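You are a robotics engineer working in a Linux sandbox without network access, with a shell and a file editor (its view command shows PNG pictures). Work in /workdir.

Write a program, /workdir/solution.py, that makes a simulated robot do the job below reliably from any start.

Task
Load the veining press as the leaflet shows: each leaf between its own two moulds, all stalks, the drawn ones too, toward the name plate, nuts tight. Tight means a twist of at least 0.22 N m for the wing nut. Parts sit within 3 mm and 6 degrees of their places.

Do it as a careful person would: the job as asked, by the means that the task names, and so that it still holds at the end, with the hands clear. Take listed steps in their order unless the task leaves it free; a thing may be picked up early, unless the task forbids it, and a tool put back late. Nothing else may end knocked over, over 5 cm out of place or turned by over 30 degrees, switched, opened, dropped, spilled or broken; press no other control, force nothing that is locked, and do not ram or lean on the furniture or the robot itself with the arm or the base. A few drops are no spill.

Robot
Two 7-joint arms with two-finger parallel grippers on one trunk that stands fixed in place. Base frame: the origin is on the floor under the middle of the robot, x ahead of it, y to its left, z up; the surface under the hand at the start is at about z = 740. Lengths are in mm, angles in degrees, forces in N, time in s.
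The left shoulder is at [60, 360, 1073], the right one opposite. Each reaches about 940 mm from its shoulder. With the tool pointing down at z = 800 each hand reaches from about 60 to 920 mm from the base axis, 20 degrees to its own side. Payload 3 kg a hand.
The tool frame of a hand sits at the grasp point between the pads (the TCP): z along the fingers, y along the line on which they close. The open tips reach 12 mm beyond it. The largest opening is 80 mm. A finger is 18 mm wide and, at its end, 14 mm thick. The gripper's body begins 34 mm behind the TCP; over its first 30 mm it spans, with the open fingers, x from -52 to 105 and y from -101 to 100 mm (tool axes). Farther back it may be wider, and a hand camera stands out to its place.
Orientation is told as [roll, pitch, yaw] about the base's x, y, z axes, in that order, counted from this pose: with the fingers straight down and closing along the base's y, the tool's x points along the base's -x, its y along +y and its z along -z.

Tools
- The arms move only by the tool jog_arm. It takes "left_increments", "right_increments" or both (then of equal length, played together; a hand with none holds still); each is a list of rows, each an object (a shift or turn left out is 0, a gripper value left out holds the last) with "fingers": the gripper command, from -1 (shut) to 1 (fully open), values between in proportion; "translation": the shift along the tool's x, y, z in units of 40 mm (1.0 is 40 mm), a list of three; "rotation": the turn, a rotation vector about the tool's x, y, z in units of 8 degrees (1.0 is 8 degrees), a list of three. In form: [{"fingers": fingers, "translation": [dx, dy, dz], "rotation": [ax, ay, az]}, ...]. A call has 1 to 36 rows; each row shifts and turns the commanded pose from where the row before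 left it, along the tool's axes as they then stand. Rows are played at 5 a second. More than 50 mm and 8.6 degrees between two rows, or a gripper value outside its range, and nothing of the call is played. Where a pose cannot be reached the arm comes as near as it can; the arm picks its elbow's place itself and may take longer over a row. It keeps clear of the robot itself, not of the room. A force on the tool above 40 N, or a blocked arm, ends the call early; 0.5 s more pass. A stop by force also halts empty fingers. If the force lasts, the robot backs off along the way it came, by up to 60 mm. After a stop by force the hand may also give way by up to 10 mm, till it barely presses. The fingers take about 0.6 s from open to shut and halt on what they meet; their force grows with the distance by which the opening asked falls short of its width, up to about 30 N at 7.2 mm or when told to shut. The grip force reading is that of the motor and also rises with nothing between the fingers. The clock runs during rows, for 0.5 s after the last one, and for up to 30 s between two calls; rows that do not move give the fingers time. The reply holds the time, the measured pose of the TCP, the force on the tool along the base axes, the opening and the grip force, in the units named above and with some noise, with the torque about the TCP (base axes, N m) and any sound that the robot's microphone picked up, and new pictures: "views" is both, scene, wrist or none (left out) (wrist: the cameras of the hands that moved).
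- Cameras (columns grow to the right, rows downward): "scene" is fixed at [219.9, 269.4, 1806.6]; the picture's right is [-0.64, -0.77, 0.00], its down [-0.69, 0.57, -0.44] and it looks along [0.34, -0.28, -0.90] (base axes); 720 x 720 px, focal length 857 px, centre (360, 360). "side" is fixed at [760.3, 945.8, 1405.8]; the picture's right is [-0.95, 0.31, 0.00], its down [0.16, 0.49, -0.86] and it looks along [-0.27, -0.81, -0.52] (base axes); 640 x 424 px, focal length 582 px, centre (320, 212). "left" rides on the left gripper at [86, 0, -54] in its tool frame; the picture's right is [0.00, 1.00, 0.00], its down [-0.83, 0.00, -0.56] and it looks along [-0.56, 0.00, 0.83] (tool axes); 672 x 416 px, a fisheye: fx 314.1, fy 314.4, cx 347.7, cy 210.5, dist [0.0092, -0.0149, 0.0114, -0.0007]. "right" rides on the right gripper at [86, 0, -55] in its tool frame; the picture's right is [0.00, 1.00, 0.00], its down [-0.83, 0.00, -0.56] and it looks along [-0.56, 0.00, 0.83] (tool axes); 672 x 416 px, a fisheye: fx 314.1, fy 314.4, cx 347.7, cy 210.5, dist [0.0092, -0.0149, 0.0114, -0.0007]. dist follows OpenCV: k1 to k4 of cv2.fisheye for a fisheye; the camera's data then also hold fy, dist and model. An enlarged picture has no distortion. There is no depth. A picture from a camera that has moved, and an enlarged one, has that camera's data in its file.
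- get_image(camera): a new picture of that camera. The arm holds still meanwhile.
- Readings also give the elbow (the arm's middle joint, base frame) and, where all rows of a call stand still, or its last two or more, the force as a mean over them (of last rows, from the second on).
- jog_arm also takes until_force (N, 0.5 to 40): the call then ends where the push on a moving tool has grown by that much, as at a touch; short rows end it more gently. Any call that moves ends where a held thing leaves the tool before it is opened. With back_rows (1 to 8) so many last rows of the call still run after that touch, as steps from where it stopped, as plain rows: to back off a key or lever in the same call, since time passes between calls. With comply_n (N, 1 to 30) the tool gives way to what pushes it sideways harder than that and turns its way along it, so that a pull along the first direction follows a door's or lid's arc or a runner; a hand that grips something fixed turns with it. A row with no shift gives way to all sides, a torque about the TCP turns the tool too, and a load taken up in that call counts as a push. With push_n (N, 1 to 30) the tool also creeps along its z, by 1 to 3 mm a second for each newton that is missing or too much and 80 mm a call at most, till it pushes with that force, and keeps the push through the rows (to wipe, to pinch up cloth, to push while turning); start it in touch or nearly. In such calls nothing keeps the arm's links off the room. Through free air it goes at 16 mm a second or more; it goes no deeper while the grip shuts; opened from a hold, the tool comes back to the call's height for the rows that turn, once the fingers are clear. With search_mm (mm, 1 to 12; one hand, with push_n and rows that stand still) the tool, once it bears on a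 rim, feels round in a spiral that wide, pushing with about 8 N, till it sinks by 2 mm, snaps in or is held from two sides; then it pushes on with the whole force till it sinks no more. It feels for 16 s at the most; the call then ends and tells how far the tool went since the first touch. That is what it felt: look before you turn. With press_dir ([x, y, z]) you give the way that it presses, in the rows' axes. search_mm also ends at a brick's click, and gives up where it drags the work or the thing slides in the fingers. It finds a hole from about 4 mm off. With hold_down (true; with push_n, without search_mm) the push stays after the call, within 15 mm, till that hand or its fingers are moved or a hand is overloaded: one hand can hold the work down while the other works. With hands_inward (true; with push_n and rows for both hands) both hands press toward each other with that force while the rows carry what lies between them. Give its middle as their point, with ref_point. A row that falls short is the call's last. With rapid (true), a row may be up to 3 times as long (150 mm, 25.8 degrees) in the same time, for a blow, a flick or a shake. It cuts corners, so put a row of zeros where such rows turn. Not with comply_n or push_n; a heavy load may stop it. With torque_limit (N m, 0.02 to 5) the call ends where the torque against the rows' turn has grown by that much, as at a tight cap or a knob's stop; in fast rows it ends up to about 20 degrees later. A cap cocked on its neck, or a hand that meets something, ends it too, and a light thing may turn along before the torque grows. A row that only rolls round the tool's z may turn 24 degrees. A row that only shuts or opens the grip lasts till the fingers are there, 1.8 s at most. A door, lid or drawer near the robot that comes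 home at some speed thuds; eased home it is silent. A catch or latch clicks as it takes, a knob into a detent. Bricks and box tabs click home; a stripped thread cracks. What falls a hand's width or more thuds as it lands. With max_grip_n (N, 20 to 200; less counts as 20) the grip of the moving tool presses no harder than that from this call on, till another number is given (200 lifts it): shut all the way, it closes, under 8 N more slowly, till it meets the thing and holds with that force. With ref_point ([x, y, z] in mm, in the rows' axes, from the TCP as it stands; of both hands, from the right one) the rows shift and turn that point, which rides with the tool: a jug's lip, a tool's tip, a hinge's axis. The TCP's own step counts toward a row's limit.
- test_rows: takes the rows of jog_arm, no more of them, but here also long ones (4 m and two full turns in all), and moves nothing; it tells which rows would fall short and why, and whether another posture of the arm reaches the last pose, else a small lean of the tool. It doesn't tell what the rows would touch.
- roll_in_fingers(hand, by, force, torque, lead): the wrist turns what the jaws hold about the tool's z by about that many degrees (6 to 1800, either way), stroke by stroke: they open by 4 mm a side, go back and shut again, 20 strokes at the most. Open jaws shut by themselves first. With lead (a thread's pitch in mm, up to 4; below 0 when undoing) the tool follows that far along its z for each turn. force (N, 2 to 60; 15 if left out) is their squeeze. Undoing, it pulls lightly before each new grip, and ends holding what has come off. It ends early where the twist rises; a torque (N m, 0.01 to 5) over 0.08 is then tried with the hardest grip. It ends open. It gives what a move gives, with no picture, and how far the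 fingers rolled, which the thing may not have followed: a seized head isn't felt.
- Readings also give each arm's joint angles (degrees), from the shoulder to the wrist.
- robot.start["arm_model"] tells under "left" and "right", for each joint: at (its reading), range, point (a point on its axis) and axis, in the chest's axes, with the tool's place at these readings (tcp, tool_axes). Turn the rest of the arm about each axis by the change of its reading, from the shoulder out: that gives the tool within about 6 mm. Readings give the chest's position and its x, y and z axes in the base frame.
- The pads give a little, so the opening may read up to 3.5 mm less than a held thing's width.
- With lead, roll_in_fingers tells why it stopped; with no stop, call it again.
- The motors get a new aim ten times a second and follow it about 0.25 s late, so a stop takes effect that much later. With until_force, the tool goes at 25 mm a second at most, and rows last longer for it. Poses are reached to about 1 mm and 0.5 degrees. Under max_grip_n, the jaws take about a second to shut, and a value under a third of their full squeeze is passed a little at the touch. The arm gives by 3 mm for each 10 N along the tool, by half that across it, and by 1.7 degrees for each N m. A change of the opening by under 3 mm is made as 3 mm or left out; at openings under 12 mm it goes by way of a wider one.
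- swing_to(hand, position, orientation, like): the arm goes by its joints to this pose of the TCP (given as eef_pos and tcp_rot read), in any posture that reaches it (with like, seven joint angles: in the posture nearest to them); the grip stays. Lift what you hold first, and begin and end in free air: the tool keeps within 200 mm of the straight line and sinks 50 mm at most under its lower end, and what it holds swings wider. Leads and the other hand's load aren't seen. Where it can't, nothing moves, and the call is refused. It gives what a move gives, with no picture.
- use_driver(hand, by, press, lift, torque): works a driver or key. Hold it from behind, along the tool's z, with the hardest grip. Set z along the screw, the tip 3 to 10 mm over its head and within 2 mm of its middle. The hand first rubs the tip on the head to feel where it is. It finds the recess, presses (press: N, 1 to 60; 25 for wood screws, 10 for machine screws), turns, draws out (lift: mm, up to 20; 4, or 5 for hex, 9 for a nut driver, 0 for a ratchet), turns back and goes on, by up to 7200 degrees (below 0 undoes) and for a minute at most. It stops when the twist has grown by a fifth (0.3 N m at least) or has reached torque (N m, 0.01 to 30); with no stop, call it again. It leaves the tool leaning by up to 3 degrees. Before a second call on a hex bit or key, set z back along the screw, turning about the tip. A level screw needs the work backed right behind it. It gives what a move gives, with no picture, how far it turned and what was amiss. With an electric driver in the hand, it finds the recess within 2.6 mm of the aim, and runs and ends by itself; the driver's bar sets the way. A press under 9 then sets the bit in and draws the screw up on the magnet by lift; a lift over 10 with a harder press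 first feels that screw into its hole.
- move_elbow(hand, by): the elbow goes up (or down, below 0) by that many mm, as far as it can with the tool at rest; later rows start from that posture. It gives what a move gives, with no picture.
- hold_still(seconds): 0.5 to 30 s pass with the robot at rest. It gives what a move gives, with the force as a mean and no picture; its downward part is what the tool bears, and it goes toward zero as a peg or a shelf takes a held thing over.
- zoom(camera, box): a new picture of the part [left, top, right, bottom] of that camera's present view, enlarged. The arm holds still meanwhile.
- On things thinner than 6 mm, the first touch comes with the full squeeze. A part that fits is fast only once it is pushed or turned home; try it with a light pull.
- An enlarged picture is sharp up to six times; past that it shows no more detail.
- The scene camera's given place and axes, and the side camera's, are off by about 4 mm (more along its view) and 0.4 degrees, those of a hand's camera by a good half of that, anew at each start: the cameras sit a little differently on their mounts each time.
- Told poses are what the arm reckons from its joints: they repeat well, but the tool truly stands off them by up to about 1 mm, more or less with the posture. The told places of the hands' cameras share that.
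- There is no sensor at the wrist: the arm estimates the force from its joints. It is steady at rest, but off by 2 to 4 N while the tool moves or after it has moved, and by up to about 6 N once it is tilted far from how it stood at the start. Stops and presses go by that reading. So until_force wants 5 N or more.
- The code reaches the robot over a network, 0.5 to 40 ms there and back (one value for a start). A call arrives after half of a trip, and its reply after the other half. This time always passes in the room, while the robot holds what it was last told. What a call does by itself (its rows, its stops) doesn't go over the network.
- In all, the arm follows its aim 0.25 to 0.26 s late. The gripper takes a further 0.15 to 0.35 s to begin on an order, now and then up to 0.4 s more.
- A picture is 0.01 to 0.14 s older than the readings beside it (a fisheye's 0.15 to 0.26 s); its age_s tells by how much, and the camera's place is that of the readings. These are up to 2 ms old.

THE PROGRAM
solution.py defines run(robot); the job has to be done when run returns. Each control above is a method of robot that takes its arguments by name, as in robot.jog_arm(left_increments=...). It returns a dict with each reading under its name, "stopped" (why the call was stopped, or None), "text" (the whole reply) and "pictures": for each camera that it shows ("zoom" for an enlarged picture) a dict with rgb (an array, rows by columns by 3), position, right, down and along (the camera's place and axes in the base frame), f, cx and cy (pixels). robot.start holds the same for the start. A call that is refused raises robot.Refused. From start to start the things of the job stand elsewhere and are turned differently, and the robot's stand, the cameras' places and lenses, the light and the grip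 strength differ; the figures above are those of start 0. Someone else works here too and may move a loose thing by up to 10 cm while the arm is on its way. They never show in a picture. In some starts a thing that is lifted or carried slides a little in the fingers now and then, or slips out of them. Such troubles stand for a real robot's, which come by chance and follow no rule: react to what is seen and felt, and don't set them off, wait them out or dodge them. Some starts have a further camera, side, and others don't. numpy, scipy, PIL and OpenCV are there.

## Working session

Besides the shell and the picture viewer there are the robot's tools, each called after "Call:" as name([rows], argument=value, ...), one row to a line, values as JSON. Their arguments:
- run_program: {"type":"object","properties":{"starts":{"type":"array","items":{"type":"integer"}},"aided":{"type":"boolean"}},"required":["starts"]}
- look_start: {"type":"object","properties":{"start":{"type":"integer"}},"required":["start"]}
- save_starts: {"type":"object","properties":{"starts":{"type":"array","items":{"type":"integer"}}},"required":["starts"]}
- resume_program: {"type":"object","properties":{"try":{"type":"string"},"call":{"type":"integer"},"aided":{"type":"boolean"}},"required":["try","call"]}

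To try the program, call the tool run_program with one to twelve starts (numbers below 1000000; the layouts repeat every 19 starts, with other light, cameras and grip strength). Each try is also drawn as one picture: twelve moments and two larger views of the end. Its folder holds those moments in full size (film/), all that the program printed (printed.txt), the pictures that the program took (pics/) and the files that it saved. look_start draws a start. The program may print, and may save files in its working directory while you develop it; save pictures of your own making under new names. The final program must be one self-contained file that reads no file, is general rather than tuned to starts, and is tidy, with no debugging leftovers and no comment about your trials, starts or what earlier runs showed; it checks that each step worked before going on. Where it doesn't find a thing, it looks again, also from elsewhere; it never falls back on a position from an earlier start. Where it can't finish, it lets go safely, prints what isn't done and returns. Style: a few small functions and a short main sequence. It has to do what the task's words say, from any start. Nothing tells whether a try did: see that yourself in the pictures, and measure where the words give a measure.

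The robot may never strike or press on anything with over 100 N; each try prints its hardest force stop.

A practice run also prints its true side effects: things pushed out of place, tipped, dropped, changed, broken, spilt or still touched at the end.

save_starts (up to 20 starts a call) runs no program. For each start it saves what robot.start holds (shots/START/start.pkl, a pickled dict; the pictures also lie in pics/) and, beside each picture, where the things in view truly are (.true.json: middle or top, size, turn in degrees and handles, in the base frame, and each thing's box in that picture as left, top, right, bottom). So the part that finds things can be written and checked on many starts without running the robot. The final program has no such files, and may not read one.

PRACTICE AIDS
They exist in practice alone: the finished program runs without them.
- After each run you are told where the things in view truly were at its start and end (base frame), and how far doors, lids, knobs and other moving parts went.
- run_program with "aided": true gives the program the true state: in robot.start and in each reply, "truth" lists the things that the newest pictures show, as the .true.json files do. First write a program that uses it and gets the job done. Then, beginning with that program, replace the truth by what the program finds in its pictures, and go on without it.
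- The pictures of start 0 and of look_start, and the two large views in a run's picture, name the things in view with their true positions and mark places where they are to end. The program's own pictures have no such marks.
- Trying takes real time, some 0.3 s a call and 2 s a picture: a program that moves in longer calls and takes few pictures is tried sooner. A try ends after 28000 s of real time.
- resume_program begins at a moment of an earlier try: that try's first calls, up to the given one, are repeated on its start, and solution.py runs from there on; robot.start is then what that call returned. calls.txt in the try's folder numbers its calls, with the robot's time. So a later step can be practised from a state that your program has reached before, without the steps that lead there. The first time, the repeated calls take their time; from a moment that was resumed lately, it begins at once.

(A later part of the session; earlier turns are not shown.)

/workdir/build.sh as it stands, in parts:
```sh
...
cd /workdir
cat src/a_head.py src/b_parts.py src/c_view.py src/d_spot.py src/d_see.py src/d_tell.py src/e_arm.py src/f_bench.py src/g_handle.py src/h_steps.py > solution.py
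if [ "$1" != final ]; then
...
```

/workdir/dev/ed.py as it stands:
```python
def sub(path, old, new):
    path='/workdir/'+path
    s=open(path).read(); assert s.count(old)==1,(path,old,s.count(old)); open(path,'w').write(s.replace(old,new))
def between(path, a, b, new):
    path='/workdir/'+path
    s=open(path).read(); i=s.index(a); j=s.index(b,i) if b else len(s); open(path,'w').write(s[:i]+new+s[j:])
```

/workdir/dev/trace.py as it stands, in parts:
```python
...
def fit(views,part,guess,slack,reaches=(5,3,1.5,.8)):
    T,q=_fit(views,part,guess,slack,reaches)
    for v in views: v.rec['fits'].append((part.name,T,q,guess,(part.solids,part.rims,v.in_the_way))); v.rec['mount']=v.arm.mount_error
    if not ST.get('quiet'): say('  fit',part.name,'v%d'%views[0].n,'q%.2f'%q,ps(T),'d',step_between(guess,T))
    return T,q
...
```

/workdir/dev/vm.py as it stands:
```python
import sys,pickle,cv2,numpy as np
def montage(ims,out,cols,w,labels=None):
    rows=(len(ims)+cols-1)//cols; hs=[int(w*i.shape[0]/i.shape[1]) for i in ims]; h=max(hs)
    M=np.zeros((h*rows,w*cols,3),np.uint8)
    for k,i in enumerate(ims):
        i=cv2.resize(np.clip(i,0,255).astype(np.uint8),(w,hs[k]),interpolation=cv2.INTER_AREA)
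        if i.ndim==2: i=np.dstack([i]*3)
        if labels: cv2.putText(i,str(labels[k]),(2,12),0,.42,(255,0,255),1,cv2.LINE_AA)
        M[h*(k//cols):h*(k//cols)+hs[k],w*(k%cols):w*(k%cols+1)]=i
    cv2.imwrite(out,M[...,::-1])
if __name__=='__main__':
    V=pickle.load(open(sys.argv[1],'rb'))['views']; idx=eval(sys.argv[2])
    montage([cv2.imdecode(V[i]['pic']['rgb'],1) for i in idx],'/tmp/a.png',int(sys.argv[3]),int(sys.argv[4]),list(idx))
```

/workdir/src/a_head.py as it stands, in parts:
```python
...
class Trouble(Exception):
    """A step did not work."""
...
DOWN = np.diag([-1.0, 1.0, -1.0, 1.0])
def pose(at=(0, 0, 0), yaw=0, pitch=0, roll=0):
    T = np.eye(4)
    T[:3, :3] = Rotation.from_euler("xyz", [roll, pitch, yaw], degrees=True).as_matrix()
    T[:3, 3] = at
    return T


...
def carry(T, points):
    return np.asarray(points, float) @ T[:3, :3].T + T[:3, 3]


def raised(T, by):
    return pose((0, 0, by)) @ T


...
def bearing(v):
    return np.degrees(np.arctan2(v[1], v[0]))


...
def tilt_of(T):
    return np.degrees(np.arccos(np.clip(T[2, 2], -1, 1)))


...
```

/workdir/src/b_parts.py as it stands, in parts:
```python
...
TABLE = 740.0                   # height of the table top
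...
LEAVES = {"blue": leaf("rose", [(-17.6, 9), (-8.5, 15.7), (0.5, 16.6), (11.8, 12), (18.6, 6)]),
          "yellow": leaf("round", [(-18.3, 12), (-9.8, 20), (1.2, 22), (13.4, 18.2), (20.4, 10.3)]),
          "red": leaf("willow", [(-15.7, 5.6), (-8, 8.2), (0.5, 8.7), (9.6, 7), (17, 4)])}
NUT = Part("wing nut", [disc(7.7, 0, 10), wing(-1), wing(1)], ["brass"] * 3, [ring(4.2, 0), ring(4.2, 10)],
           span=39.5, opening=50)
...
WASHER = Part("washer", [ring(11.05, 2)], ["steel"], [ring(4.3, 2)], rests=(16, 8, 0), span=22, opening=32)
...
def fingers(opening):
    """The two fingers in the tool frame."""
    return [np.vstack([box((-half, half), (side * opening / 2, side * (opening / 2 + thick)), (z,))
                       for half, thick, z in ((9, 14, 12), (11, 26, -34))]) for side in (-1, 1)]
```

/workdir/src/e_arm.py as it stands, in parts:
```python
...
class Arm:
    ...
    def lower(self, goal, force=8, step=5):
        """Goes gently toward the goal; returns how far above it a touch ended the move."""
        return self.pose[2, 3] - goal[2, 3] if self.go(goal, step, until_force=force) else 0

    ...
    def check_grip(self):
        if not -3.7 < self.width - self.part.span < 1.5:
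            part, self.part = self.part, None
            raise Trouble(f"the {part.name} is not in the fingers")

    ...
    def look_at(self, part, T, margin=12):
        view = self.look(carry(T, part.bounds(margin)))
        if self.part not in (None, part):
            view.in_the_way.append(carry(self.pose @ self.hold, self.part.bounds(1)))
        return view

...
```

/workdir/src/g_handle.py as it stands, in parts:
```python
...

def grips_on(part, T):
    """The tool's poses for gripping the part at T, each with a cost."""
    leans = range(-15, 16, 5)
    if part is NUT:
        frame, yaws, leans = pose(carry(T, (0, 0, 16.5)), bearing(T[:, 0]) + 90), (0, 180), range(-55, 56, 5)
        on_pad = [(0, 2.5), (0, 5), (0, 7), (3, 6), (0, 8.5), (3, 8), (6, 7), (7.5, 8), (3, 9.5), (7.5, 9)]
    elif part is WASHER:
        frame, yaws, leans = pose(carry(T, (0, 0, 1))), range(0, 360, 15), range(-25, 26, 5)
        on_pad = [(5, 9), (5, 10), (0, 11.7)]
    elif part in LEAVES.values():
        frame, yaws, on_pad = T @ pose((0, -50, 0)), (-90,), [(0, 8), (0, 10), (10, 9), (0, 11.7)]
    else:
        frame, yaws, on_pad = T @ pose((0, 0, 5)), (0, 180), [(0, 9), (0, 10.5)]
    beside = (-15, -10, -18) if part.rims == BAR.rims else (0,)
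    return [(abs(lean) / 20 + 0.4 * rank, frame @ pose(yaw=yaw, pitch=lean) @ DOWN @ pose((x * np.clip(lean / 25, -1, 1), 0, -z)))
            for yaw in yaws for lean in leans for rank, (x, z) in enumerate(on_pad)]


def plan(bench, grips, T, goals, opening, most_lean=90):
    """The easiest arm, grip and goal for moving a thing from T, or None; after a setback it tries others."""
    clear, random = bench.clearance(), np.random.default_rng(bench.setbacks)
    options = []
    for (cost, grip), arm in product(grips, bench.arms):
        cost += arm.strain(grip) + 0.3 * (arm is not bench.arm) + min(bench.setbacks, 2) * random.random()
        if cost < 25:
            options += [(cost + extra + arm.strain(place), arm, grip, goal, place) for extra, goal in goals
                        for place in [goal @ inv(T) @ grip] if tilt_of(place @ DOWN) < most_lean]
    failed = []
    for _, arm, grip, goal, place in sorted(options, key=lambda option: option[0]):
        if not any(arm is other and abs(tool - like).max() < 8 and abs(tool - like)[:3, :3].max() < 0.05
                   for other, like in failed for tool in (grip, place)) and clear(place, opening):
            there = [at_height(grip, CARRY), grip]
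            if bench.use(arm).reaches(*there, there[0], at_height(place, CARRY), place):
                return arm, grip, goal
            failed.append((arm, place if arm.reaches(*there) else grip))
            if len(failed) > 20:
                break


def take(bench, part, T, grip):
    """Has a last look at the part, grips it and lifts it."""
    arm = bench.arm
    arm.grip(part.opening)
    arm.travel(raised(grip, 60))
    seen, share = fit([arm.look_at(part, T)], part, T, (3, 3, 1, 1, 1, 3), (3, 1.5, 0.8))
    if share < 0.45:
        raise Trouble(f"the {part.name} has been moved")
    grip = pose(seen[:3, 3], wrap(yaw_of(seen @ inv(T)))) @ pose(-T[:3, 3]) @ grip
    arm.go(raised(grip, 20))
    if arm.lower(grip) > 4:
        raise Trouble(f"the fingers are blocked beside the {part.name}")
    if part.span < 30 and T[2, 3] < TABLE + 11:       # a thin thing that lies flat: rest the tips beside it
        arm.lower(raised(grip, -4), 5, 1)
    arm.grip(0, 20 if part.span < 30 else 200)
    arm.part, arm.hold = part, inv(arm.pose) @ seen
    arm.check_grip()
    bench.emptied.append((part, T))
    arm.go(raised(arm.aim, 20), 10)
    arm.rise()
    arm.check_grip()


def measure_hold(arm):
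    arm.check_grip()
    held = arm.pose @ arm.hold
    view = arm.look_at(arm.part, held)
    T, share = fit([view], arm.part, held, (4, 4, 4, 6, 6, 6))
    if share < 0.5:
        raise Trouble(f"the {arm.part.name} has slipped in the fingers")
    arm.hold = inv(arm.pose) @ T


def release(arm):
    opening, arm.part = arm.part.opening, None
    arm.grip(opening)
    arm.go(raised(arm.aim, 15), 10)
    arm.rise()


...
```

```bash
cd /workdir && cat src/c_view.py src/d_spot.py src/d_see.py src/d_tell.py dev/trace.py dev/ed.py dev/show.py
```

```text
# ---------------------------------------------------------------- pictures

def camera_pose(picture):
    T = np.eye(4)
    T[:3] = np.transpose([picture[k] for k in ("right", "down", "along", "position")])
    return T


class View:
    """An enlarged picture of a hand camera."""

    def __init__(self, arm, picture):
        self.arm, self.told = arm, camera_pose(picture)
        self.focal, self.centre = picture["f"], np.array([picture["cx"], picture["cy"]]) - 0.5
        r, g, b = np.moveaxis(np.log(picture["rgb"].astype(np.float32) + 12), -1, 0)
        self.image = cv2.GaussianBlur(np.dstack([r - g, g - b, (r + g + b) / 5]), (0, 0), 1)
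        self.in_the_way = [carry(arm.pose, finger) for finger in fingers(arm.width)]

    @property
    def camera(self):
        return self.told @ self.arm.mount_error

    def project(self, points):
        v = carry(inv(self.camera), points)
        return self.centre + self.focal * v[..., :2] / np.maximum(v[..., 2:], 1)

    def sample(self, pixels):
        """Redness, yellowness and brightness at these pixels; NaN outside the picture."""
        return cv2.remap(self.image, pixels.astype(np.float32), None, cv2.INTER_LINEAR, borderValue=[np.nan] * 3)

    def colour(self, points):
        return self.sample(self.project(points)) - self.arm.table_colour


# ---------------------------------------------------------------- finding by colour

def likeness(views, points, colour):
    """How much the pictures show that colour at these points, from 0 to 1; the sharpest counts most."""
    *tint, spread = TINTS[colour]
    total, weight = 0, 1e-9
    for view in views:
        seen = view.colour(points)[..., :2]
        saturation = np.clip(seen @ tint / (norm(tint) ** 2 + 1e-9), 0.72, 1.15)
        off = norm(seen - saturation[..., None] * tint, axis=2)
        sharpness = np.isfinite(off) * (view.focal / norm(points - view.camera[:3, 3], axis=2)) ** 4
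        total = total + sharpness * np.nan_to_num(np.clip(1.3 * (1 - off / spread), 0, 1))
        weight = weight + sharpness
    return total / weight


def template(corners):
    """A filter for the mean inside these corners less the mean around them."""
    half = int(abs(corners).max()) + 5
    inside = np.zeros((2 * half + 1,) * 2, np.uint8)
    cv2.fillConvexPoly(inside, np.int32(16 * (corners[hull_of(corners)] + half)), 1, shift=4)
    around = cv2.dilate(inside, cv2.getStructuringElement(cv2.MORPH_ELLIPSE, (7, 7))) - inside
    return inside / inside.sum() - around / around.sum()


def spot(views, part, area, level, allowed=True):
    """The poses at which the area shows the part's shape and colours best, with their scores."""
    cell, yaws = area[0, 1, 0] - area[0, 0, 0], np.arange(0, 360 if "stalk" in part.colours else 180, 5)
    scores = np.zeros((len(yaws), *area.shape[:2]), np.float32)
    for solid, colour in zip(part.solids, part.colours):
        seen = likeness(views, area * [1, 1, 0] + [0, 0, level + solid[:, 2].max()], colour).astype(np.float32)
        for score, yaw in zip(scores, yaws):
            shape = template(carry(pose(yaw=yaw), solid)[:, :2] / cell) / len(part.colours)
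            score += cv2.filter2D(seen, -1, shape, borderType=cv2.BORDER_CONSTANT)
    best, found = scores.max(0) * allowed, []
    for _ in range(8):
        peak = np.unravel_index(best.argmax(), best.shape)
        found.append((best[peak], pose((*area[peak][:2], level), yaws[scores[:, peak[0], peak[1]].argmax()])))
        size = np.maximum(np.ptp(part.corners, axis=0)[:2], 40)
        best[(abs(carry(inv(found[-1][1]), area)[..., :2]) < 0.9 * size).all(2)] = -1
    return found


def leaflet_foot(views):
    """The middle of the leaflet's lower edge: the nearest long step from table to paper."""
    paper = cv2.blur(likeness(views, AREA, "steel"), (5, 211), borderType=cv2.BORDER_CONSTANT)
    step = np.roll(paper, -2, 1) - np.roll(paper, 3, 1)
    step[:, :3] = step[:, -2:] = 0
    step[:, (step.max(0) > 0.65 * step.max()).argmax() + 6:] = 0
    if step.max() < 0.25:
        raise Trouble("the leaflet was not found")
    return AREA[np.unravel_index(step.argmax(), step.shape)]

# ---------------------------------------------------------------- measuring by edges

def hull_of(pixels):
    return cv2.convexHull(pixels.astype(np.float32), returnPoints=False)[:, 0]


def covered(pixels, corners, margin):
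    """Which pixels lie in the convex hull of the corners, grown by the margin."""
    a = corners[hull_of(corners)]
    side = np.roll(a, -1, 0) - a
    outward = side[:, ::-1] * [1, -1] / (norm(side, axis=1, keepdims=True) + 1e-9)
    return (pixels @ outward.T - (a * outward).sum(1)).max(1) < margin


def outline(view, part, T):
    """Points on the part's visible edges and the edges' directions, in the part's frame."""
    seen = [view.project(carry(T, solid)) for solid in part.solids]
    hiding = [view.project(solid) for solid in view.in_the_way]
    loops = [(solid[hull_of(s)], [o for o in seen if o is not s]) for solid, s in zip(part.solids, seen)]
    spacing = np.ptp(part.corners, axis=0).max() / 60
    eye = carry(inv(T), view.camera[:3, 3])[2]
    found = []
    for loop, others in loops + [(rim, []) for rim in part.rims if (eye > rim[0, 2]) == (rim[0, 2] > 0)]:
        sides = zip(loop, np.roll(loop, -1, 0) - loop)
        edge = np.array([[*(a + side * (k + 0.5) / count), *(side / norm(side))] for a, side in sides
                         for count in [int(norm(side) / spacing) + 1] for k in range(count)])
        pixels = view.project(carry(T, edge[:, :3]))
        keep = covered(pixels, box((0, view.image.shape[1]), (0, view.image.shape[0]), (0,))[:, :2], -6)
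        for corners in others + hiding:
            keep &= ~covered(pixels, corners, 4)
        found.append(edge[keep])
    return np.hsplit(np.vstack(found), 2)


def match_edges(view, part, T, reach):
    """For each point of the outline the strongest edge within reach: where, across what, how strong."""
    points, along = outline(view, part, T)
    if len(points) < 12:
        raise Trouble(f"the {part.name} is out of view")
    pixels = view.project(carry(T, points))
    tangent = view.project(carry(T, points + 0.1 * along)) - pixels
    across = tangent[:, ::-1] * [1, -1] / (norm(tangent, axis=1, keepdims=True) + 1e-9)
    scale = view.focal / carry(inv(view.camera) @ T, points)[:, 2:]
    offsets = np.linspace(-reach, reach, 41)
    probes = pixels[:, None] + (across * scale)[:, None] * offsets[:, None]
    contrast = np.nan_to_num(norm(view.sample(probes + across[:, None]) - view.sample(probes - across[:, None]), axis=2))
    weighed = (np.minimum(contrast, 0.15) + 0.3 * contrast) * np.exp(-0.5 * (offsets / reach) ** 2)
    best, row = weighed.argmax(1), np.arange(len(points))
    near = abs(offsets - offsets[best, None]) * scale < 3
    weight = (contrast * near) ** 4 + 1e-12 * near
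    shift = (weight * offsets).sum(1) / weight.sum(1)
    return points, pixels + across * scale * shift[:, None], across / scale, contrast[row, best]


def misses(view, T, matches):
    points, pixels, across, _ = matches
    return ((view.project(carry(T, points)) - pixels) * across).sum(1)


def adjust(residuals, x, slack, tolerance):
    """Least squares that heeds outliers little and expects x to stay within the slack."""
    for _ in range(4):
        r = residuals(x)
        slopes = np.transpose([(residuals(x + 1e-3 * e) - r) / 1e-3 for e in np.eye(len(x))])
        weighed = slopes.T * 20 / (len(r) + 20) / (tolerance ** 2 + r ** 2)
        x = x - np.linalg.solve(weighed @ slopes + np.diag(1 / np.square(slack)), weighed @ r + x / np.square(slack))
    return x


def best_fit(fits):
    return max(fits, key=lambda found: found[1])


def fit(views, part, guess, slack, reaches=(5, 3, 1.5, 0.8)):
    """Moves the model onto the pictures' edges; returns its pose and the share of its outline that fits."""
    x = np.zeros(6)
    for reach in reaches:
        found = [match_edges(view, part, guess @ nudge(x), reach) for view in views]
        strong = np.concatenate([m[3] for m in found]) > EDGE

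        def residuals(x):
            return np.concatenate([misses(view, guess @ nudge(x), m) for view, m in zip(views, found)])[strong]

        x = adjust(residuals, x, slack, 0.3 * reach)
    return guess @ nudge(x), np.sum(abs(residuals(x)) < 0.45) / len(strong)


# ---------------------------------------------------------------- telling things apart

def line_darkness(view, T, starts, ends):
    """How much darker than their surroundings these lines on a mould's top are."""
    starts, ends = np.array(starts, float), np.array(ends, float)
    across = (ends - starts)[:, ::-1] * [1, -1] / norm(ends - starts, axis=1, keepdims=True)
    flat = np.linspace(starts, ends, 9)[:, None] + np.linspace(-2.5, 2.5, 15)[:, None, None] * across
    points = carry(T, np.insert(flat, 2, 10, axis=3)).reshape(9, -1, 3)
    profile = view.colour(points)[..., 2].mean(0).reshape(15, -1)
    return np.mean(np.minimum(profile[:3].max(0), profile[-3:].max(0)) - profile[3:-3].min(0))


def read_mould(view, T):
    """The mould's pose with its stalk toward -y, and whether it is the upper one, which has the stalk drawn."""
    roots = np.repeat([(0, y) for y in (-15.7, -8.6, -1.7, 5.2)], 2, axis=0)
    tips = [np.tile([(-spread, 8), (spread, 8)], (4, 1)) for spread in range(5, 19)]
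    ways = [T, T @ pose(yaw=180)]
    stalks = np.array([line_darkness(view, way, [(0, -23.5)], [(0, -27)]) for way in ways])
    veins = np.array([max(line_darkness(view, way, roots + 0.3 * t, roots + 0.85 * t) for t in tips) for way in ways])
    marks = stalks + veins
    if not abs(marks[0] - marks[1]) > 0.04:
        raise Trouble("the drawing on a mould cannot be read")
    return ways[marks.argmax()], stalks.max() > 0.16


def name_plate_seen(views, base):
    """How much the middle of the base's -y side differs from its ends; a middling value if it wasn't seen."""
    facing = [view for view in views if carry(inv(base), view.camera[:3, 3])[1] < -80]
    middle, ends = (carry(base, grid(np.r_[xs, -xs], (-45,), 0) + [[(0, 0, z)] for z in (5, 7, 11, 13)])
                    for xs in (np.arange(2, 45, 3), np.arange(60, 80, 2)))
    contrasts = [norm(np.median(view.colour(middle), (0, 1)) - np.median(view.colour(ends), (0, 1))) for view in facing]
    contrasts = [contrast for contrast in contrasts if contrast >= 0]
    return np.median(contrasts) if contrasts else 0.09


def mismatch(view, bodies, brass):
    """For each of many sets of points, how far it lies in the picture from these brass points, and they from it."""
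    bodies, brass = view.project(bodies), view.project(brass)
    gaps = cdist(bodies.reshape(-1, 2), brass[::len(brass) // 40]).reshape(*bodies.shape[:2], -1)
    return KDTree(brass).query(bodies)[0].mean(1) + gaps.min(1).mean(1)


def nut_pose(views, near):
    """The pose of a nut that may lie any way up, and the share of its outline that fits."""
    space = near + 1.5 * box(range(-24, 25), range(-24, 25), range(-12, 17)).reshape(49, -1, 3)
    tinted = np.array([likeness([view], space, "brass") > 0.2 for view in views])
    glaring = np.array([view.colour(space)[..., 2] > 0.2 for view in views])
    brass = space[(tinted | glaring).all(0) & (tinted.sum(0) > 1)]
    if len(brass) < 100:
        return None, 0
    body = np.vstack([0.8 * piece[::len(piece) // 14] + 0.2 * piece.mean(0) for piece in NUT.solids]) - (0, 0, 10)
    random = np.random.default_rng(0)
    turns, places = Rotation.random(2000, random_state=0), np.tile(brass.mean(0), (2000, 1))
    for count, spread in ((100, 1), (100, 1), (50, 0.6), (50, 0.6), (25, 0.3), (12, 0)):
        bodies = places[:, None] + body @ turns.as_matrix().transpose(0, 2, 1)
        costs = sum(mismatch(view, bodies, brass) for view in views).reshape(-1, 10)
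        best = 10 * np.arange(len(costs)) + costs.argmin(1)
        kept = np.repeat(best[np.argsort(costs.min(1))[:count]], 10)
        noise = spread * random.normal(0, 1, (len(kept), 6)) * (np.arange(len(kept)) % 10 > 0)[:, None]
        turns, places = Rotation.from_rotvec(0.15 * noise[:, :3]) * turns[kept], places[kept] + 1.5 * noise[:, 3:]
    middles = [nudge(x) for x in np.c_[places, turns.as_rotvec(degrees=True)][::10]]
    for _ in range(2):
        T, share = best_fit(fit(views, NUT, middle @ pose((0, 0, -10)), (9, 9, 9, 40, 40, 40), (3, 2, 1.2, 0.8))
                            for middle in middles)
        middles = [T @ pose((0, 0, 10), roll=roll) for roll in range(-45, 46, 15)]
    return T, share


#TRACE
import pickle, time, traceback, os, functools, sys
np.set_printoptions(precision=1, suppress=True, linewidth=200)
LOG=[]; STATES=[]; ST=dict(t=0,n=0,truth={},bench=None,dump=[],step=0)
_vinit=View.__init__
def _init(self,arm,pic):
    _vinit(self,arm,pic); p=dict(pic); p['rgb']=cv2.imencode('.jpg',pic['rgb'],[1,97])[1]; self.n=len(LOG)
    self.rec=dict(pic=p,side=arm.side,pose=arm.pose,width=arm.width,mount=arm.mount_error,table=arm.table_colour.copy(),fits=[],arm=None,call=ST['n']); LOG.append(self.rec)
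View.__init__=_init
def say(*a): print(f"[{ST['n']} {ST['t']:.0f}s]",*a)
def ps(T): return None if T is None else f"{T[:3,3]} y{yaw_of(T):.1f} t{min(tilt_of(T),999):.1f}"
_fit=fit
def fit(views,part,guess,slack,reaches=(5,3,1.5,.8)):
    T,q=_fit(views,part,guess,slack,reaches)
    for v in views: v.rec['fits'].append((part.name,T,q,guess,(part.solids,part.rims,v.in_the_way))); v.rec['mount']=v.arm.mount_error
    if not ST.get('quiet'): say('  fit',part.name,'v%d'%views[0].n,'q%.2f'%q,ps(T),'d',step_between(guess,T))
    return T,q
def wrapf(name,show,quiet=False,owner=None):
    f=getattr(owner,name) if owner else globals()[name]
    @functools.wraps(f)
    def g(*a,**k):
        if quiet: ST['quiet']=True
        try: r=f(*a,**k)
        finally:
            if quiet: ST['quiet']=False
        s=show(r,*a,**k)
        if s: say(name,s)
        return r
    setattr(owner,name,g) if owner else globals().__setitem__(name,g)
wrapf('calibrate',lambda r,b,arm:f"{arm.side} {len(r)} {np.round(step_between(np.eye(4),arm.mount_error),2).tolist()} {ps(b.press)}",True)
wrapf('get_ready',lambda r,b:f"press {ps(b.press)} foot {b.foot}")
wrapf('measure_boards',lambda r,b:str([ps(T) for T in b.boards]),True,Bench)
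wrapf('measure',lambda r,b,p,g:f'{p.name} v{r[1].n} {ps(r[0])} q{max([f[2] for f in r[1].rec["fits"]] or [0]):.2f}',True,Bench)
wrapf('name_plate_seen',lambda r,*a:f"{r:.2f}")
wrapf('nut_pose',lambda r,v,n:f"v{v[0].n} q{r[1]:.2f} {ps(r[0])}",True)
wrapf('read_mould',lambda r,*a:f"upper {r[1]} {ps(r[0])}")
wrapf('plan',lambda r,b,g,T,goals,*a:f"{len(g)} grips: "+(f"{r[0].side} grip {ps(r[1]@DOWN)} w{r[0].wrist(r[1]):.0f} goal {ps(r[2])} w{r[0].wrist(r[2]@inv(T)@r[1]):.0f} lean {tilt_of(r[2]@inv(T)@r[1]@DOWN):.0f}" if r else 'none'))
wrapf('take',lambda r,b,p,*a:f"{p.name} w {b.arm.width}")
wrapf('pull',lambda r,b,p,T,by:f"{p.name} by {by:.0f}")
wrapf('lower',lambda r,arm,goal,*a,**k:f"touch {r:.1f} at {arm.pose[:3,3]} aim {goal[:3,3]}" if r and a!=(6,3) else None,owner=Arm)
wrapf('candidates',lambda r,b,p:f"{p.name} {[T[:2,3].astype(int).tolist() for T in r]}",owner=Bench)
wrapf('press_down',lambda r,arm,*a,**k:f'{k} to {arm.pose[:3,3]} w{arm.width} F{arm.force} '+(str(ST['last']['stopped'])[:120] if k else ''),owner=Arm)
wrapf('grip_wings',lambda r,arm,n:f'z {r[2,3]:.1f} ({n[2,3]:.1f}) w{arm.width} {ST["dump"][-1:]}'+str(ST['dump'].clear() or ''))
wrapf('roll',lambda r,arm,a:ST['dump'].append(f"{arm.width}/{ST['last'][arm.side+'_ft_torque'][2]:.1f}") if a>0 else None,owner=Arm)
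wrapf('park',lambda r,arm:f'{arm.side} twisted {arm.joints}' if abs(arm.joints[2])>60 else None,owner=Arm)
wrapf('jog',lambda r,arm,*a,**k:r[:150] if r and 'as much as was asked' not in r and 'it sank and' not in r else None,owner=Arm)
wrapf('run_down',lambda r,arm,n:f"from {ps(n)} strokes {ST['dump'][-4:]}"+str(ST['dump'].clear() or ''))
_go=Arm.go
def go(self,goal,step=40,**k):
    r=_go(self,goal,step,**k)
    m=step_between(goal,self.pose)
    if not r and step not in (2,10) and (norm(m[:3])>3.5 or norm(m[3:])>2): say('  short',self.side,m,ps(goal@DOWN),'F',self.force)
    return r
Arm.go=go
def plain(x,b):
    if isinstance(x,Part): return ('PART',x.name)
    if isinstance(x,Arm): return ('ARM',b.arms.index(x))
    if isinstance(x,View): return ('VIEW',b.arms.index(x.arm),x.rec['pic'],x.in_the_way)
    if isinstance(x,(list,tuple)): return type(x)(plain(y,b) for y in x)
    return x
def unplain(x,b):
    if isinstance(x,tuple) and x and isinstance(x[0],str):
        if x[0]=='PART': return {p.name:p for p in [BASE,BAR,CORK,BOARD,WASHER,NUT,*MOULDS.values(),*LEAVES.values()]}[x[1]]
        if x[0]=='ARM': return b.arms[x[1]]
        if x[0]=='VIEW':
            v=View(b.arms[x[1]],{**x[2],'rgb':cv2.imdecode(x[2]['rgb'],1)}); v.in_the_way=x[3]; return v
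    if isinstance(x,(list,tuple)): return type(x)(unplain(y,b) for y in x)
    return x
def checkpoint(b):
    import copy
    arms=[{k:copy.deepcopy(plain(v,b)) for k,v in vars(a).items() if k!='robot'} for a in b.arms]
    for a in arms: a['lens']['rgb']=np.zeros(a['lens']['rgb'].shape[:2]+(0,))
    STATES.append(dict(n=ST['n'],step=ST['step'],arms=arms,bench={k:(copy.copy(v) if isinstance(v,(set,dict)) else plain(v,b)) for k,v in vars(b).items() if k!='arms'}))
_binit=Bench.__init__
def binit(b,robot):
    global RESUME
    if not RESUME: return _binit(b,robot)
    if isinstance(RESUME,list):
        def when(r):
            return [float(l.split()[1]) for l in open(f'/workdir/runs/{r[0]}/calls.txt') if l.split()[:1]==[str(r[1])]][0]
        RESUME=min(RESUME,key=lambda r:abs(when(r)-robot.start['time']))
    S=[s for s in pickle.load(open(f'/workdir/runs/{RESUME[0]}/views.pkl','rb'))['states'] if s['n']<=RESUME[1]][-1]
    b.arms=[Arm.__new__(Arm) for _ in range(2)]
    for a,d in zip(b.arms,S['arms']): vars(a).update({k:unplain(v,b) for k,v in d.items()}); a.robot=robot; a.joints=robot.start[a.side+'_joint angles']
    vars(b).update({k:unplain(v,b) for k,v in S['bench'].items()})
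    if 'bare' in vars(b): b.room=2*cv2.distanceTransform(np.pad(b.bare,1).astype(np.uint8),cv2.DIST_L2,5)[1:-1,1:-1]; b.boards=[]; del b.bare
    ST['n']=RESUME[1]; ST['skip']=S['step']; b.use=lambda arm:None
    if S['n']!=RESUME[1]:
        for a in b.arms: a.read(robot.start); a.aim=a.pose
Bench.__init__=binit
_insist=insist
def insist(bench,step,*d):
    vars(bench).pop('use',None)
    if ST['step']>=ST.get('skip',0):
        if ST['step']>=ST.get('skip',0)+STEPS: raise SystemExit
        say('=====',ST['step'],step.__name__,*[getattr(x,'name',x) for x in d]); ST['bench']=bench; checkpoint(bench)
        if 'experiment' in globals(): experiment(bench); raise SystemExit
        _insist(bench,step,*d)
    ST['step']+=1
class Proxy:
    def __init__(s,r): s.r=r
    def __getattr__(s,n):
        f=getattr(s.r,n)
        if n in('start','Refused'): return f
        def g(**k):
            d=f(**k); ST['n']+=1; ST['t']=d.get('time',ST['t']); ST['last']=d
            if 'sound' in d['text'] or 'heard' in d['text']: say('SOUND',[l[:100] for l in d['text'].split('\n') if 'sound' in l or 'heard' in l])
            return d
        return g
_run=run
def run(robot):
    t0=time.time()
    try: _run(Proxy(robot))
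    except SystemExit: pass
    except Exception: traceback.print_exc(file=sys.stdout)
    pickle.dump(dict(views=LOG,states=STATES),open('views.pkl','wb'))
    print(('.'*100+'\n')*PAD+'END real %.0f s'%(time.time()-t0))
def sub(path, old, new):
    path='/workdir/'+path
    s=open(path).read(); assert s.count(old)==1,(path,old,s.count(old)); open(path,'w').write(s.replace(old,new))
def between(path, a, b, new):
    path='/workdir/'+path
    s=open(path).read(); i=s.index(a); j=s.index(b,i) if b else len(s); open(path,'w').write(s[:i]+new+s[j:])
"""usage: show.py run idx-expr cols width : pictures of a traced run with their last fit"""
from off import *
PARTS={p.name:p for p in [BASE,BAR,CORK,BOARD,WASHER,NUT,*MOULDS.values(),*LEAVES.values()]}
def views(run):
    D=pickle.load(open(f'/workdir/runs/{run}/views.pkl','rb')); V=[]
    class Lazy:
        recs=D['views']
        def __len__(s): return len(s.recs)
        def __getitem__(s,i):
            r=s.recs[i]; a=types.SimpleNamespace(side=r['side'],mount_error=r['mount'],table_colour=r['table'],pose=r['pose'],width=r['width'])
            p=dict(r['pic']); p['rgb']=cv2.imdecode(p['rgb'],1); v=View(a,p); v.rgb=p['rgb']; v.rec=r
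            if r['fits'] and isinstance(r['fits'][-1][4],tuple): v.in_the_way=r['fits'][-1][4][2]
            return v
    return Lazy()
if __name__=='__main__':
    V=views(sys.argv[1]); idx=list(eval(sys.argv[2])); ims=[]; lab=[]
    for i in idx:
        v=V[i]; F=v.rec['fits']
        if F:
            n,T,q,g,b=max(F,key=lambda f:f[2]); ims.append(overlay(v,Part(n,b[0],[],b[1]) if isinstance(b,tuple) else PARTS[n],T)); lab.append(f'{i} {n} {q:.2f}')
        else: ims.append(v.rgb); lab.append(i)
    montage(ims,'/tmp/a.png',int(sys.argv[3]),int(sys.argv[4]),lab)
```

```bash
cd /workdir && ls runs | tr '\n' ' '; echo; grep -h -E "press_down|touch" runs/023_*/printed.txt runs/03[0-5]_*/printed.txt | cut -c1-190 | head -80
```

```text
002_start0 003_start0 003_start1 003_start17 003_start3 003_start7 003_start9 004_start0 005_start0 005_start11 005_start5 006_start0 007_start0 008_start0 009_start0 010_start0 011_start0 012_start0 013_start0 014_start0 015_start0 016_start0 017_start0 018_start0 019_start20 020_start21 020_start22 020_start25 020_start26 020_start27 020_start28 020_start30 020_start32 020_start33 020_start34 020_start36 020_start38 021_start21 021_start22 022_start2 023_start2 023_start3 023_start6 024_start6 025_start6 026_start6 027_start6 028_start6 029_start6 030_start6 031_start6 032_start6 033_start6 034_start3 035_start2 
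[300 404s] lower touch 0.2 at [484.4 162.6 802.7] aim [484.6 162.5 802.5]
[445 599s] lower touch 5.4 at [485.1 162.  837.4] aim [485.4 162.2 832. ]
[241 315s] lower touch 6.7 at [504.8 160.4 840.2] aim [504.6 160.2 833.5]
[243 317s] lower touch 5.4 at [505.2 159.6 838.9] aim [505.3 160.2 833.5]
[245 319s] lower touch 5.3 at [504.9 160.5 838.8] aim [504.9 160.8 833.5]
[247 322s] lower touch 5.0 at [504.8 160.3 838.5] aim [504.2 160.8 833.5]
[528 696s] lower touch 3.5 at [505.1 159.6 835.6] aim [504.7 159.8 832.1]
[530 698s] lower touch 3.4 at [504.9 160.  835.5] aim [505.4 159.8 832.1]
[532 701s] lower touch 3.4 at [505.  160.3 835.5] aim [505.  160.4 832.1]
[587 768s] lower touch 6.3 at [535.1  99.1 850.3] aim [535.   99.4 844. ]
[589 770s] lower touch 6.2 at [535.1  99.9 850.2] aim [535.7  99.4 844. ]
[591 772s] lower touch 6.8 at [535.9  98.9 850.8] aim [535.4 100.  844. ]
[655 854s] lower touch 3.9 at [531.4 104.8 850.4] aim [531.6 104.2 846.5]
[657 856s] lower touch 4.3 at [532.3 103.9 850.8] aim [532.3 104.2 846.5]
[659 858s] lower touch 3.8 at [532.1 105.2 850.3] aim [532.  104.8 846.5]
[311 420s] lower touch 5.3 at [540.7 124.7 838.4] aim [540.4 124.  833.1]
[313 423s] lower touch 3.9 at [540.7 124.3 837. ] aim [541.1 124.  833.1]
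[315 426s] lower touch 3.7 at [540.9 124.4 836.8] aim [540.8 124.6 833.1]
[430 592s] lower touch 7.1 at [551.   95.6 840.5] aim [550.8  95.8 833.4]
[432 594s] lower touch 6.9 at [550.6  96.5 840.3] aim [551.5  95.8 833.4]
[434 597s] lower touch 6.8 at [550.7  96.2 840.2] aim [551.2  96.4 833.4]
[436 599s] lower touch 6.8 at [550.8  95.7 840.2] aim [550.5  96.4 833.4]
[438 602s] lower touch 6.8 at [550.7  96.5 840.2] aim [550.1  95.8 833.4]
[567 765s] lower touch 4.1 at [563.   61.3 849.7] aim [562.8  61.9 845.6]
[569 767s] lower touch 4.0 at [563.9  61.7 849.6] aim [563.5  61.9 845.6]
[571 770s] lower touch 4.0 at [563.9  62.4 849.6] aim [563.1  62.5 845.6]
[573 772s] lower touch 3.3 at [562.3  62.5 848.9] aim [562.4  62.5 845.6]
[575 775s] lower touch 3.3 at [562.4  62.1 848.9] aim [562.1  61.9 845.6]
[577 777s] lower touch 3.8 at [563.   60.7 849.4] aim [562.4  61.3 845.6]
[579 780s] lower touch 3.8 at [563.6  60.8 849.4] aim [563.1  61.3 845.6]
[581 782s] lower touch 3.7 at [564.5  61.8 849.3] aim [564.3  61.9 845.6]
[583 785s] lower touch 4.0 at [564.2  62.4 849.6] aim [563.9  63.  845.6]
[585 787s] lower touch 2.9 at [562.4  63.  848.5] aim [562.8  63.4 845.6]
[709 942s] lower touch 7.3 at [756.7 -67.6 770.5] aim [756.6 -68.4 763.2]
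[589 810s] lower touch 4.7 at [527.9 160.2 847.8] aim [528.4 160.3 843.1]
[590 828s] press_down {'search_mm': 4} to [528.4 158.7 842. ] w19.7
[640 900s] press_down {} to [562.4  60.9 854.9] w38.9
[962 1438s] lower touch -0.4 at [539.4 159.6 855.6] aim [539.9 159.5 856. ]
[963 1445s] press_down {} to [540.  159.7 854.5] w38.9
[639 895s] lower touch -0.7 at [562.7  61.2 855.3] aim [562.7  61.3 856. ]
[640 902s] press_down {} to [562.4  61.3 854.2] w38.9 F[-0.1  1.7  5.1] 
[792 1101s] press_down {} to [527.8 159.3 854.5] w38.9 F[-5.6 -3.4  4.9] 
[657 873s] lower touch 5.8 at [489.  193.1 848.9] aim [488.8 192.9 843.1]
[658 874s] press_down {} to [489.3 192.9 848.7] w19.8 F[-0.5  2.5  7.9] 
[659 877s] lower touch -0.3 at [488.5 193.1 842.8] aim [489.3 192.9 843.1]
[740 985s] lower touch -0.4 at [534.4 100.2 855.8] aim [534.7 100.3 856.2]
[741 992s] press_down {} to [533.9 100.2 854.6] w38.9 F[-1.6  1.5  4.2] 
[527 715s] lower touch 2.5 at [448.2 167.5 847.8] aim [448.  167.7 845.3]
[528 718s] press_down {'search_mm': 4} to [447.  169.7 844.4] w19.8 F[ 0.4  1.6 -0.2] stopped in row 3 (left hand): the force on the tool passed its limit at 40 N (the readings are from afte
[752 1027s] lower touch 2.5 at [571.5 -88.2 752. ] aim [571.4 -87.7 749.5]
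[768 1046s] lower touch 4.7 at [550.9 156.4 847.5] aim [550.7 156.3 842.8]
[769 1047s] press_down {} to [550.9 156.3 847.5] w21.1 F[-2.3  2.1  7.9] 
[859 1171s] lower touch -0.5 at [447.7 167.3 854.2] aim [448.  167.3 854.7]
[860 1178s] press_down {} to [447.1 166.9 853.2] w38.7 F[-3.4  2.8  3. ] 
```

```bash
cd /workdir/dev && cat > e1.py <<'EOF'
from ed import *
g='src/g_handle.py'
between(g,'def grips_on','def plan(','''def grips_on(part, T):
    """The tool's poses for gripping the part at T, each with a cost."""
    frame, yaws, most = T @ pose((0, 0, 5)), (0, 180), 15
    on_pad = [(-15, 9), (-10, 9), (-15, 10.5), (-18, 9)]
    if part in LEAVES.values():
        frame, yaws, on_pad = T @ pose((0, -50, 0)), (-90,), [(0, 8), (0, 10), (4, 9), (-4, 9), (0, 11.7)]
    elif part is WASHER:
        frame, yaws, most, on_pad = pose(carry(T, (0, 0, 1))), range(0, 360, 15), 25, [(5, 9), (5, 10), (0, 11.7)]
    elif part is NUT:
        frame, most = pose(carry(T, (0, 0, 16.5)), bearing(T[:, 0]) + 90), 55
        on_pad = [(0, 2.5), (0, 5), (0, 7), (3, 6), (0, 8.5), (3, 8), (6, 7), (7.5, 8), (4, 9.5), (7.5, 9)]
    grips = []
    for yaw, lean, (rank, (x, z)) in product(yaws, range(-most, most + 1, 5), enumerate(on_pad)):
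        if part in (WASHER, NUT):         # toward the lowest corner of the pad
            x *= -np.clip(lean / 25, -1, 1)
        grips.append((abs(lean) / 20 + 0.4 * rank, frame @ pose(yaw=yaw, pitch=lean) @ DOWN @ pose((-x, 0, -z))))
    return grips


''')
sub(g,'(3, 3, 1, 1, 1, 3), (3, 1.5, 0.8))','(3, 3, 0.4, 1, 1, 3), (3, 1.5, 0.8))')
sub(g,'''    if part.span < 30 and T[2, 3] < TABLE + 11:       # a thin thing that lies flat: rest the tips beside it
        arm.lower(raised(grip, -4), 5, 1)
''','''    if part.span < 30 and T[2, 3] < TABLE + 11 or tilt_of(T) > 60:      # it lies low: rest the tips beside it
        arm.lower(raised(grip, -3), 5, 1)
''')
between(g,'def measure_hold','def release','''def measure_hold(arm):
    """Checks how the part sits in the fingers. One picture tells little depth, so it first expects no slip."""
    arm.check_grip()
    held = arm.pose @ arm.hold
    view = arm.look_at(arm.part, held)
    T, share = fit([view], arm.part, held, (0.3, 1, 0.3, 2, 2, 2), (1.5, 0.8))
    slipped = fit([view], arm.part, held, (4, 4, 4, 6, 6, 6))
    if slipped[1] > share + 0.1:
        T, share = slipped
    if share < 0.5:
        raise Trouble(f"the {arm.part.name} has slipped in the fingers")
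    arm.hold = inv(arm.pose) @ T


''')
EOF
grep -n "fit " ../runs/03[045]*/printed.txt | grep -E "washer|wing" | cut -c1-170 | head -50; cat t_bias.py | head -40; cat off.py
```

```text
../runs/030_start6/printed.txt:5:[571 787s]   fit washer v8 q1.00 [765.2 -84.6 757.1] y-0.0 t0.4 d [-0.5 -0.1  0.5  0.  -0.2 -0. ]
../runs/030_start6/printed.txt:9:[584 804s]   fit washer v11 q0.99 [465.6 113.8 879. ] y79.4 t0.6 d [-0.4  0.3 -0.3 -0.3  0.4 -0.1]
../runs/030_start6/printed.txt:13:[597 837s]   fit washer v12 q0.38 [528.5 158.7 830.2] y-250.8 t0.1 d [-0.5  0.1  0.2  0.1 -0.  -0. ]
../runs/030_start6/printed.txt:19:[621 870s]   fit wing nut v16 q0.99 [761.5 293.9 747.6] y-88.6 t0.3 d [-0.  -0.   0.1  0.2 -0.   0.1]
../runs/030_start6/printed.txt:23:[634 886s]   fit wing nut v19 q1.00 [482.6 160.  871.2] y-30.9 t0.3 d [ 0.3 -0.3  0.2  0.3 -0.2 -0.2]
../runs/030_start6/printed.txt:59:[935 1401s]   fit wing nut v64 q0.98 [ 765.8 -145.4  747.5] y-89.9 t0.2 d [ 0.1 -0.1  0.1  0.2 -0.   0. ]
../runs/030_start6/printed.txt:65:[957 1431s]   fit wing nut v70 q0.99 [605.4  51.2 871. ] y-222.7 t0.5 d [-0.2 -0.8 -0.3  0.3 -0.1 -0.4]
../runs/034_start3/printed.txt:10:[594 790s]   fit washer v14 q1.00 [815.9 -35.2 757.5] y-0.0 t0.5 d [-0.6 -1.2  0.6  0.3 -0.2  0. ]
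../runs/034_start3/printed.txt:14:[607 805s]   fit washer v17 q0.97 [426.3 161.9 877.4] y27.1 t0.5 d [-0.2  0.3 -0.1  0.1  0.3  0. ]
../runs/034_start3/printed.txt:15:[620 823s]   fit washer v18 q0.39 [533.8  99.5 830.8] y-243.8 t0.0 d [ 0.4  0.8  0.   0.   0.  -0.1]
../runs/034_start3/printed.txt:20:[639 852s]   fit washer v21 q1.00 [816.1 366.1 757.7] y0.0 t0.6 d [-0.5 -0.1  0.9 -0.2 -0.4  0. ]
../runs/034_start3/printed.txt:24:[652 867s]   fit washer v24 q1.00 [446.3  99.6 880.4] y-33.5 t0.4 d [-0.3 -0.1  0.  -0.1  0.4  0. ]
../runs/034_start3/printed.txt:34:[700 936s]   fit washer v33 q0.21 [486.6 192.7 831.4] y-243.4 t0.2 d [ 0.6  1.2 -0.1  0.   0.2 -0.3]
../runs/034_start3/printed.txt:40:[722 963s]   fit wing nut v37 q0.99 [816.4 305.1 748.4] y-90.0 t0.4 d [-0.1 -0.1  0.2  0.1 -0.  -0. ]
../runs/034_start3/printed.txt:44:[735 978s]   fit wing nut v40 q0.98 [446.  193.8 871.6] y-29.4 t0.4 d [-0.5  0.1 -0.2  0.1  0.  -0.4]
../runs/034_start3/printed.txt:111:[1118 1526s]   fit wing nut v100 q0.86 [796.3 -86.1 758.6] y43.0 t116.1 d [ 0.3  1.1 -0.1  0.2 -0.2 -0.1]
../runs/034_start3/printed.txt:113:[1125 1535s]   fit wing nut v101 q0.86 [796.7 -85.4 879.8] y47.3 t111.5 d [ 0.   0.9  0.6  4.5  0.3 -1.6]
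../runs/035_start2/printed.txt:10:[508 692s]   fit washer v15 q1.00 [866.5 343.  757.5] y0.0 t0.6 d [-0.7  0.6  0.7 -0.3 -0.3 -0. ]
../runs/035_start2/printed.txt:14:[521 708s]   fit washer v18 q0.96 [418.3 148.4 879. ] y-36.4 t0.2 d [-0.2  0.5 -0.6  0.1  0.1 -0. ]
../runs/035_start2/printed.txt:18:[535 727s]   fit washer v19 q0.44 [447.6 167.4 830.6] y-5.8 t0.1 d [-0.8  1.6  0.2  0.1 -0.   0.1]
../runs/035_start2/printed.txt:23:[554 754s]   fit washer v22 q1.00 [854.6 -46.3 756.2] y0.0 t0.5 d [-1.  -0.5  0.6  0.1 -0.1  0. ]
../runs/035_start2/printed.txt:27:[569 772s]   fit washer v25 q0.46 [416.9 126.7 876.3] y54.3 t4.9 d [-0.2  0.5  2.1 -3.3  3.7 -0.1]
../runs/035_start2/printed.txt:33:[616 840s]   fit washer v35 q0.05 [555.8 156.7 831.5] y-6.0 t0.1 d [ 3.9  1.8  0.4 -0.   0.1 -0. ]
../runs/035_start2/printed.txt:43:[673 921s]   fit washer v48 q0.04 [554.7 155.9 831.5] y-6.0 t0.1 d [ 3.   0.7  0.3 -0.   0.1  0. ]
../runs/035_start2/printed.txt:53:[730 998s]   fit washer v61 q0.02 [554.8 155.2 831.6] y-5.7 t0.1 d [ 3.  -0.2  0.3 -0.   0.1  0.4]
../runs/035_start2/printed.txt:57:[749 1022s]   fit washer v64 q1.00 [571.4 -87.7 740.8] y5.0 t0.3 d [-0.3 -0.6  0.6  0.2 -0.1 -0. ]
../runs/035_start2/printed.txt:62:[763 1039s]   fit washer v67 q1.00 [424.3 187.4 880.5] y24.0 t0.5 d [-0.  -0.3  0.  -0.3  0.2  0.1]
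../runs/035_start2/printed.txt:65:[778 1059s]   fit washer v68 q0.44 [550.8 155.5 829.8] y-6.1 t0.0 d [ 0.1 -1.   0.1 -0.   0.  -0.1]
../runs/035_start2/printed.txt:72:[804 1092s]   fit wing nut v72 q0.99 [ 860.5 -106.4  746.6] y-85.7 t0.8 d [-0.1  0.1 -0.4 -0.1 -0.1  0. ]
../runs/035_start2/printed.txt:74:[811 1101s]   fit wing nut v73 q0.70 [ 860.9 -106.1  866.4] y-85.5 t1.6 d [-0.3  0.2 -0.2 -2.3 -0.   0.3]
../runs/035_start2/printed.txt:79:[841 1147s]   fit wing nut v77 q1.00 [435.7 -90.  738.9] y-209.9 t0.1 d [-0.2  0.3  0.3 -0.   0.  -0.1]
../runs/035_start2/printed.txt:83:[854 1165s]   fit wing nut v80 q1.00 [429.1 200.6 871.7] y-36.8 t0.9 d [-0.1 -0.2  0.3 -0.4  0.3 -0.3]
../runs/035_start2/printed.txt:101:[981 1342s]   fit wing nut v84 q0.95 [848.1 281.7 760.2] y84.2 t151.7 d [-0.3 -0.5 -0.1 -0.1  0.2 -0.2]
../runs/035_start2/printed.txt:103:[988 1352s]   fit wing nut v85 q0.71 [847.5 281.4 892. ] y83.9 t151.2 d [-0.3  0.8 -0.4 -0.5  0.1  0.3]
from show import *
for run in ['023_start3','034_start3','023_start6','030_start6','023_start2','035_start2']:
    V=views(run); print(run)
    last=None
    for i,r in enumerate(V.recs):
        F=[f for f in r['fits'] if f[0]=='press']
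        if F and (last is None or last!=i-1):
            last=i; n,T,q,g,b=max(F,key=lambda f:f[2]); P=r['pose']
            print('  ',i,r['side'][0],'yaw %4.0f lean %2.0f'%(wrap(yaw_of(P@DOWN)),tilt_of(P@DOWN)),np.round(T[:3,3],2),'%.2f'%yaw_of(T),'q%.2f'%q, 'h',np.vstack(b[0])[:,2].max() if isinstance(b,tuple) else '')
import sys,pickle,glob,types,time
sys.path.insert(0,'/workdir/dev')
import numpy as np
from vm import montage
np.set_printoptions(precision=2,suppress=True,linewidth=170)
import os
for f in sorted(glob.glob('/workdir/src/[a-d]*.py')): exec(compile(open(f).read(),f,'exec'))
EDGE=globals().get('EDGE',.05)
def load(path):
    D=pickle.load(open(path,'rb')); arms={s:types.SimpleNamespace(side=s,mount_error=np.eye(4),table_colour=np.zeros(3)) for s in('left','right')}; V=[]
    for r in D['views']:
        a=arms[r['side']]; a.pose,a.width=r['pose'],r['width']; p=dict(r['pic']); p['rgb']=cv2.imdecode(p['rgb'],1)
        v=View(a,p); v.rgb=p['rgb']; v.tag=r.get('tag',('',)); v.tool=r['pose']; v.rec=r; V.append(v)
    for a in arms.values():
        S=[v for v in V if v.arm is a and v.tag[0]=='survey']
        if S: a.table_colour=np.nanmedian(np.concatenate([v.sample(v.project(grid(np.arange(350,760,5),v.tool[1,3]+np.arange(-220,220,5),740))).reshape(-1,3) for v in S]),0)
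    return V,D.get('truth'),arms
def tpose(t):
    if 'wired' in t['name']: return pose(t['centre'],t['yaw'])@pose((0,20,0))
    return pose((*t['centre'][:2],t['foot_top_z'][0]),t['yaw'])
def overlay(v,part,T):
    im=v.rgb.copy()
    try:
        m=match_edges(v,part,T,.8); r=misses(v,T,m)
        for q,ok in zip(v.project(carry(T,m[0])),(abs(r)<.45)&(m[3]>EDGE)): cv2.circle(im,tuple(int(x*8) for x in q),12,(0,255,0) if ok else (255,0,0),-1,cv2.LINE_AA,3)
    except Trouble: pass
    return im
SETS=sorted(glob.glob('/workdir/runs/019_*/views.pkl')+glob.glob('/workdir/runs/020_*/views.pkl'))
```

```bash
cd /workdir/dev && python show.py 035_start2 "[18,25,67,19,68,35]" 3 500
```

```text
(no output)
```

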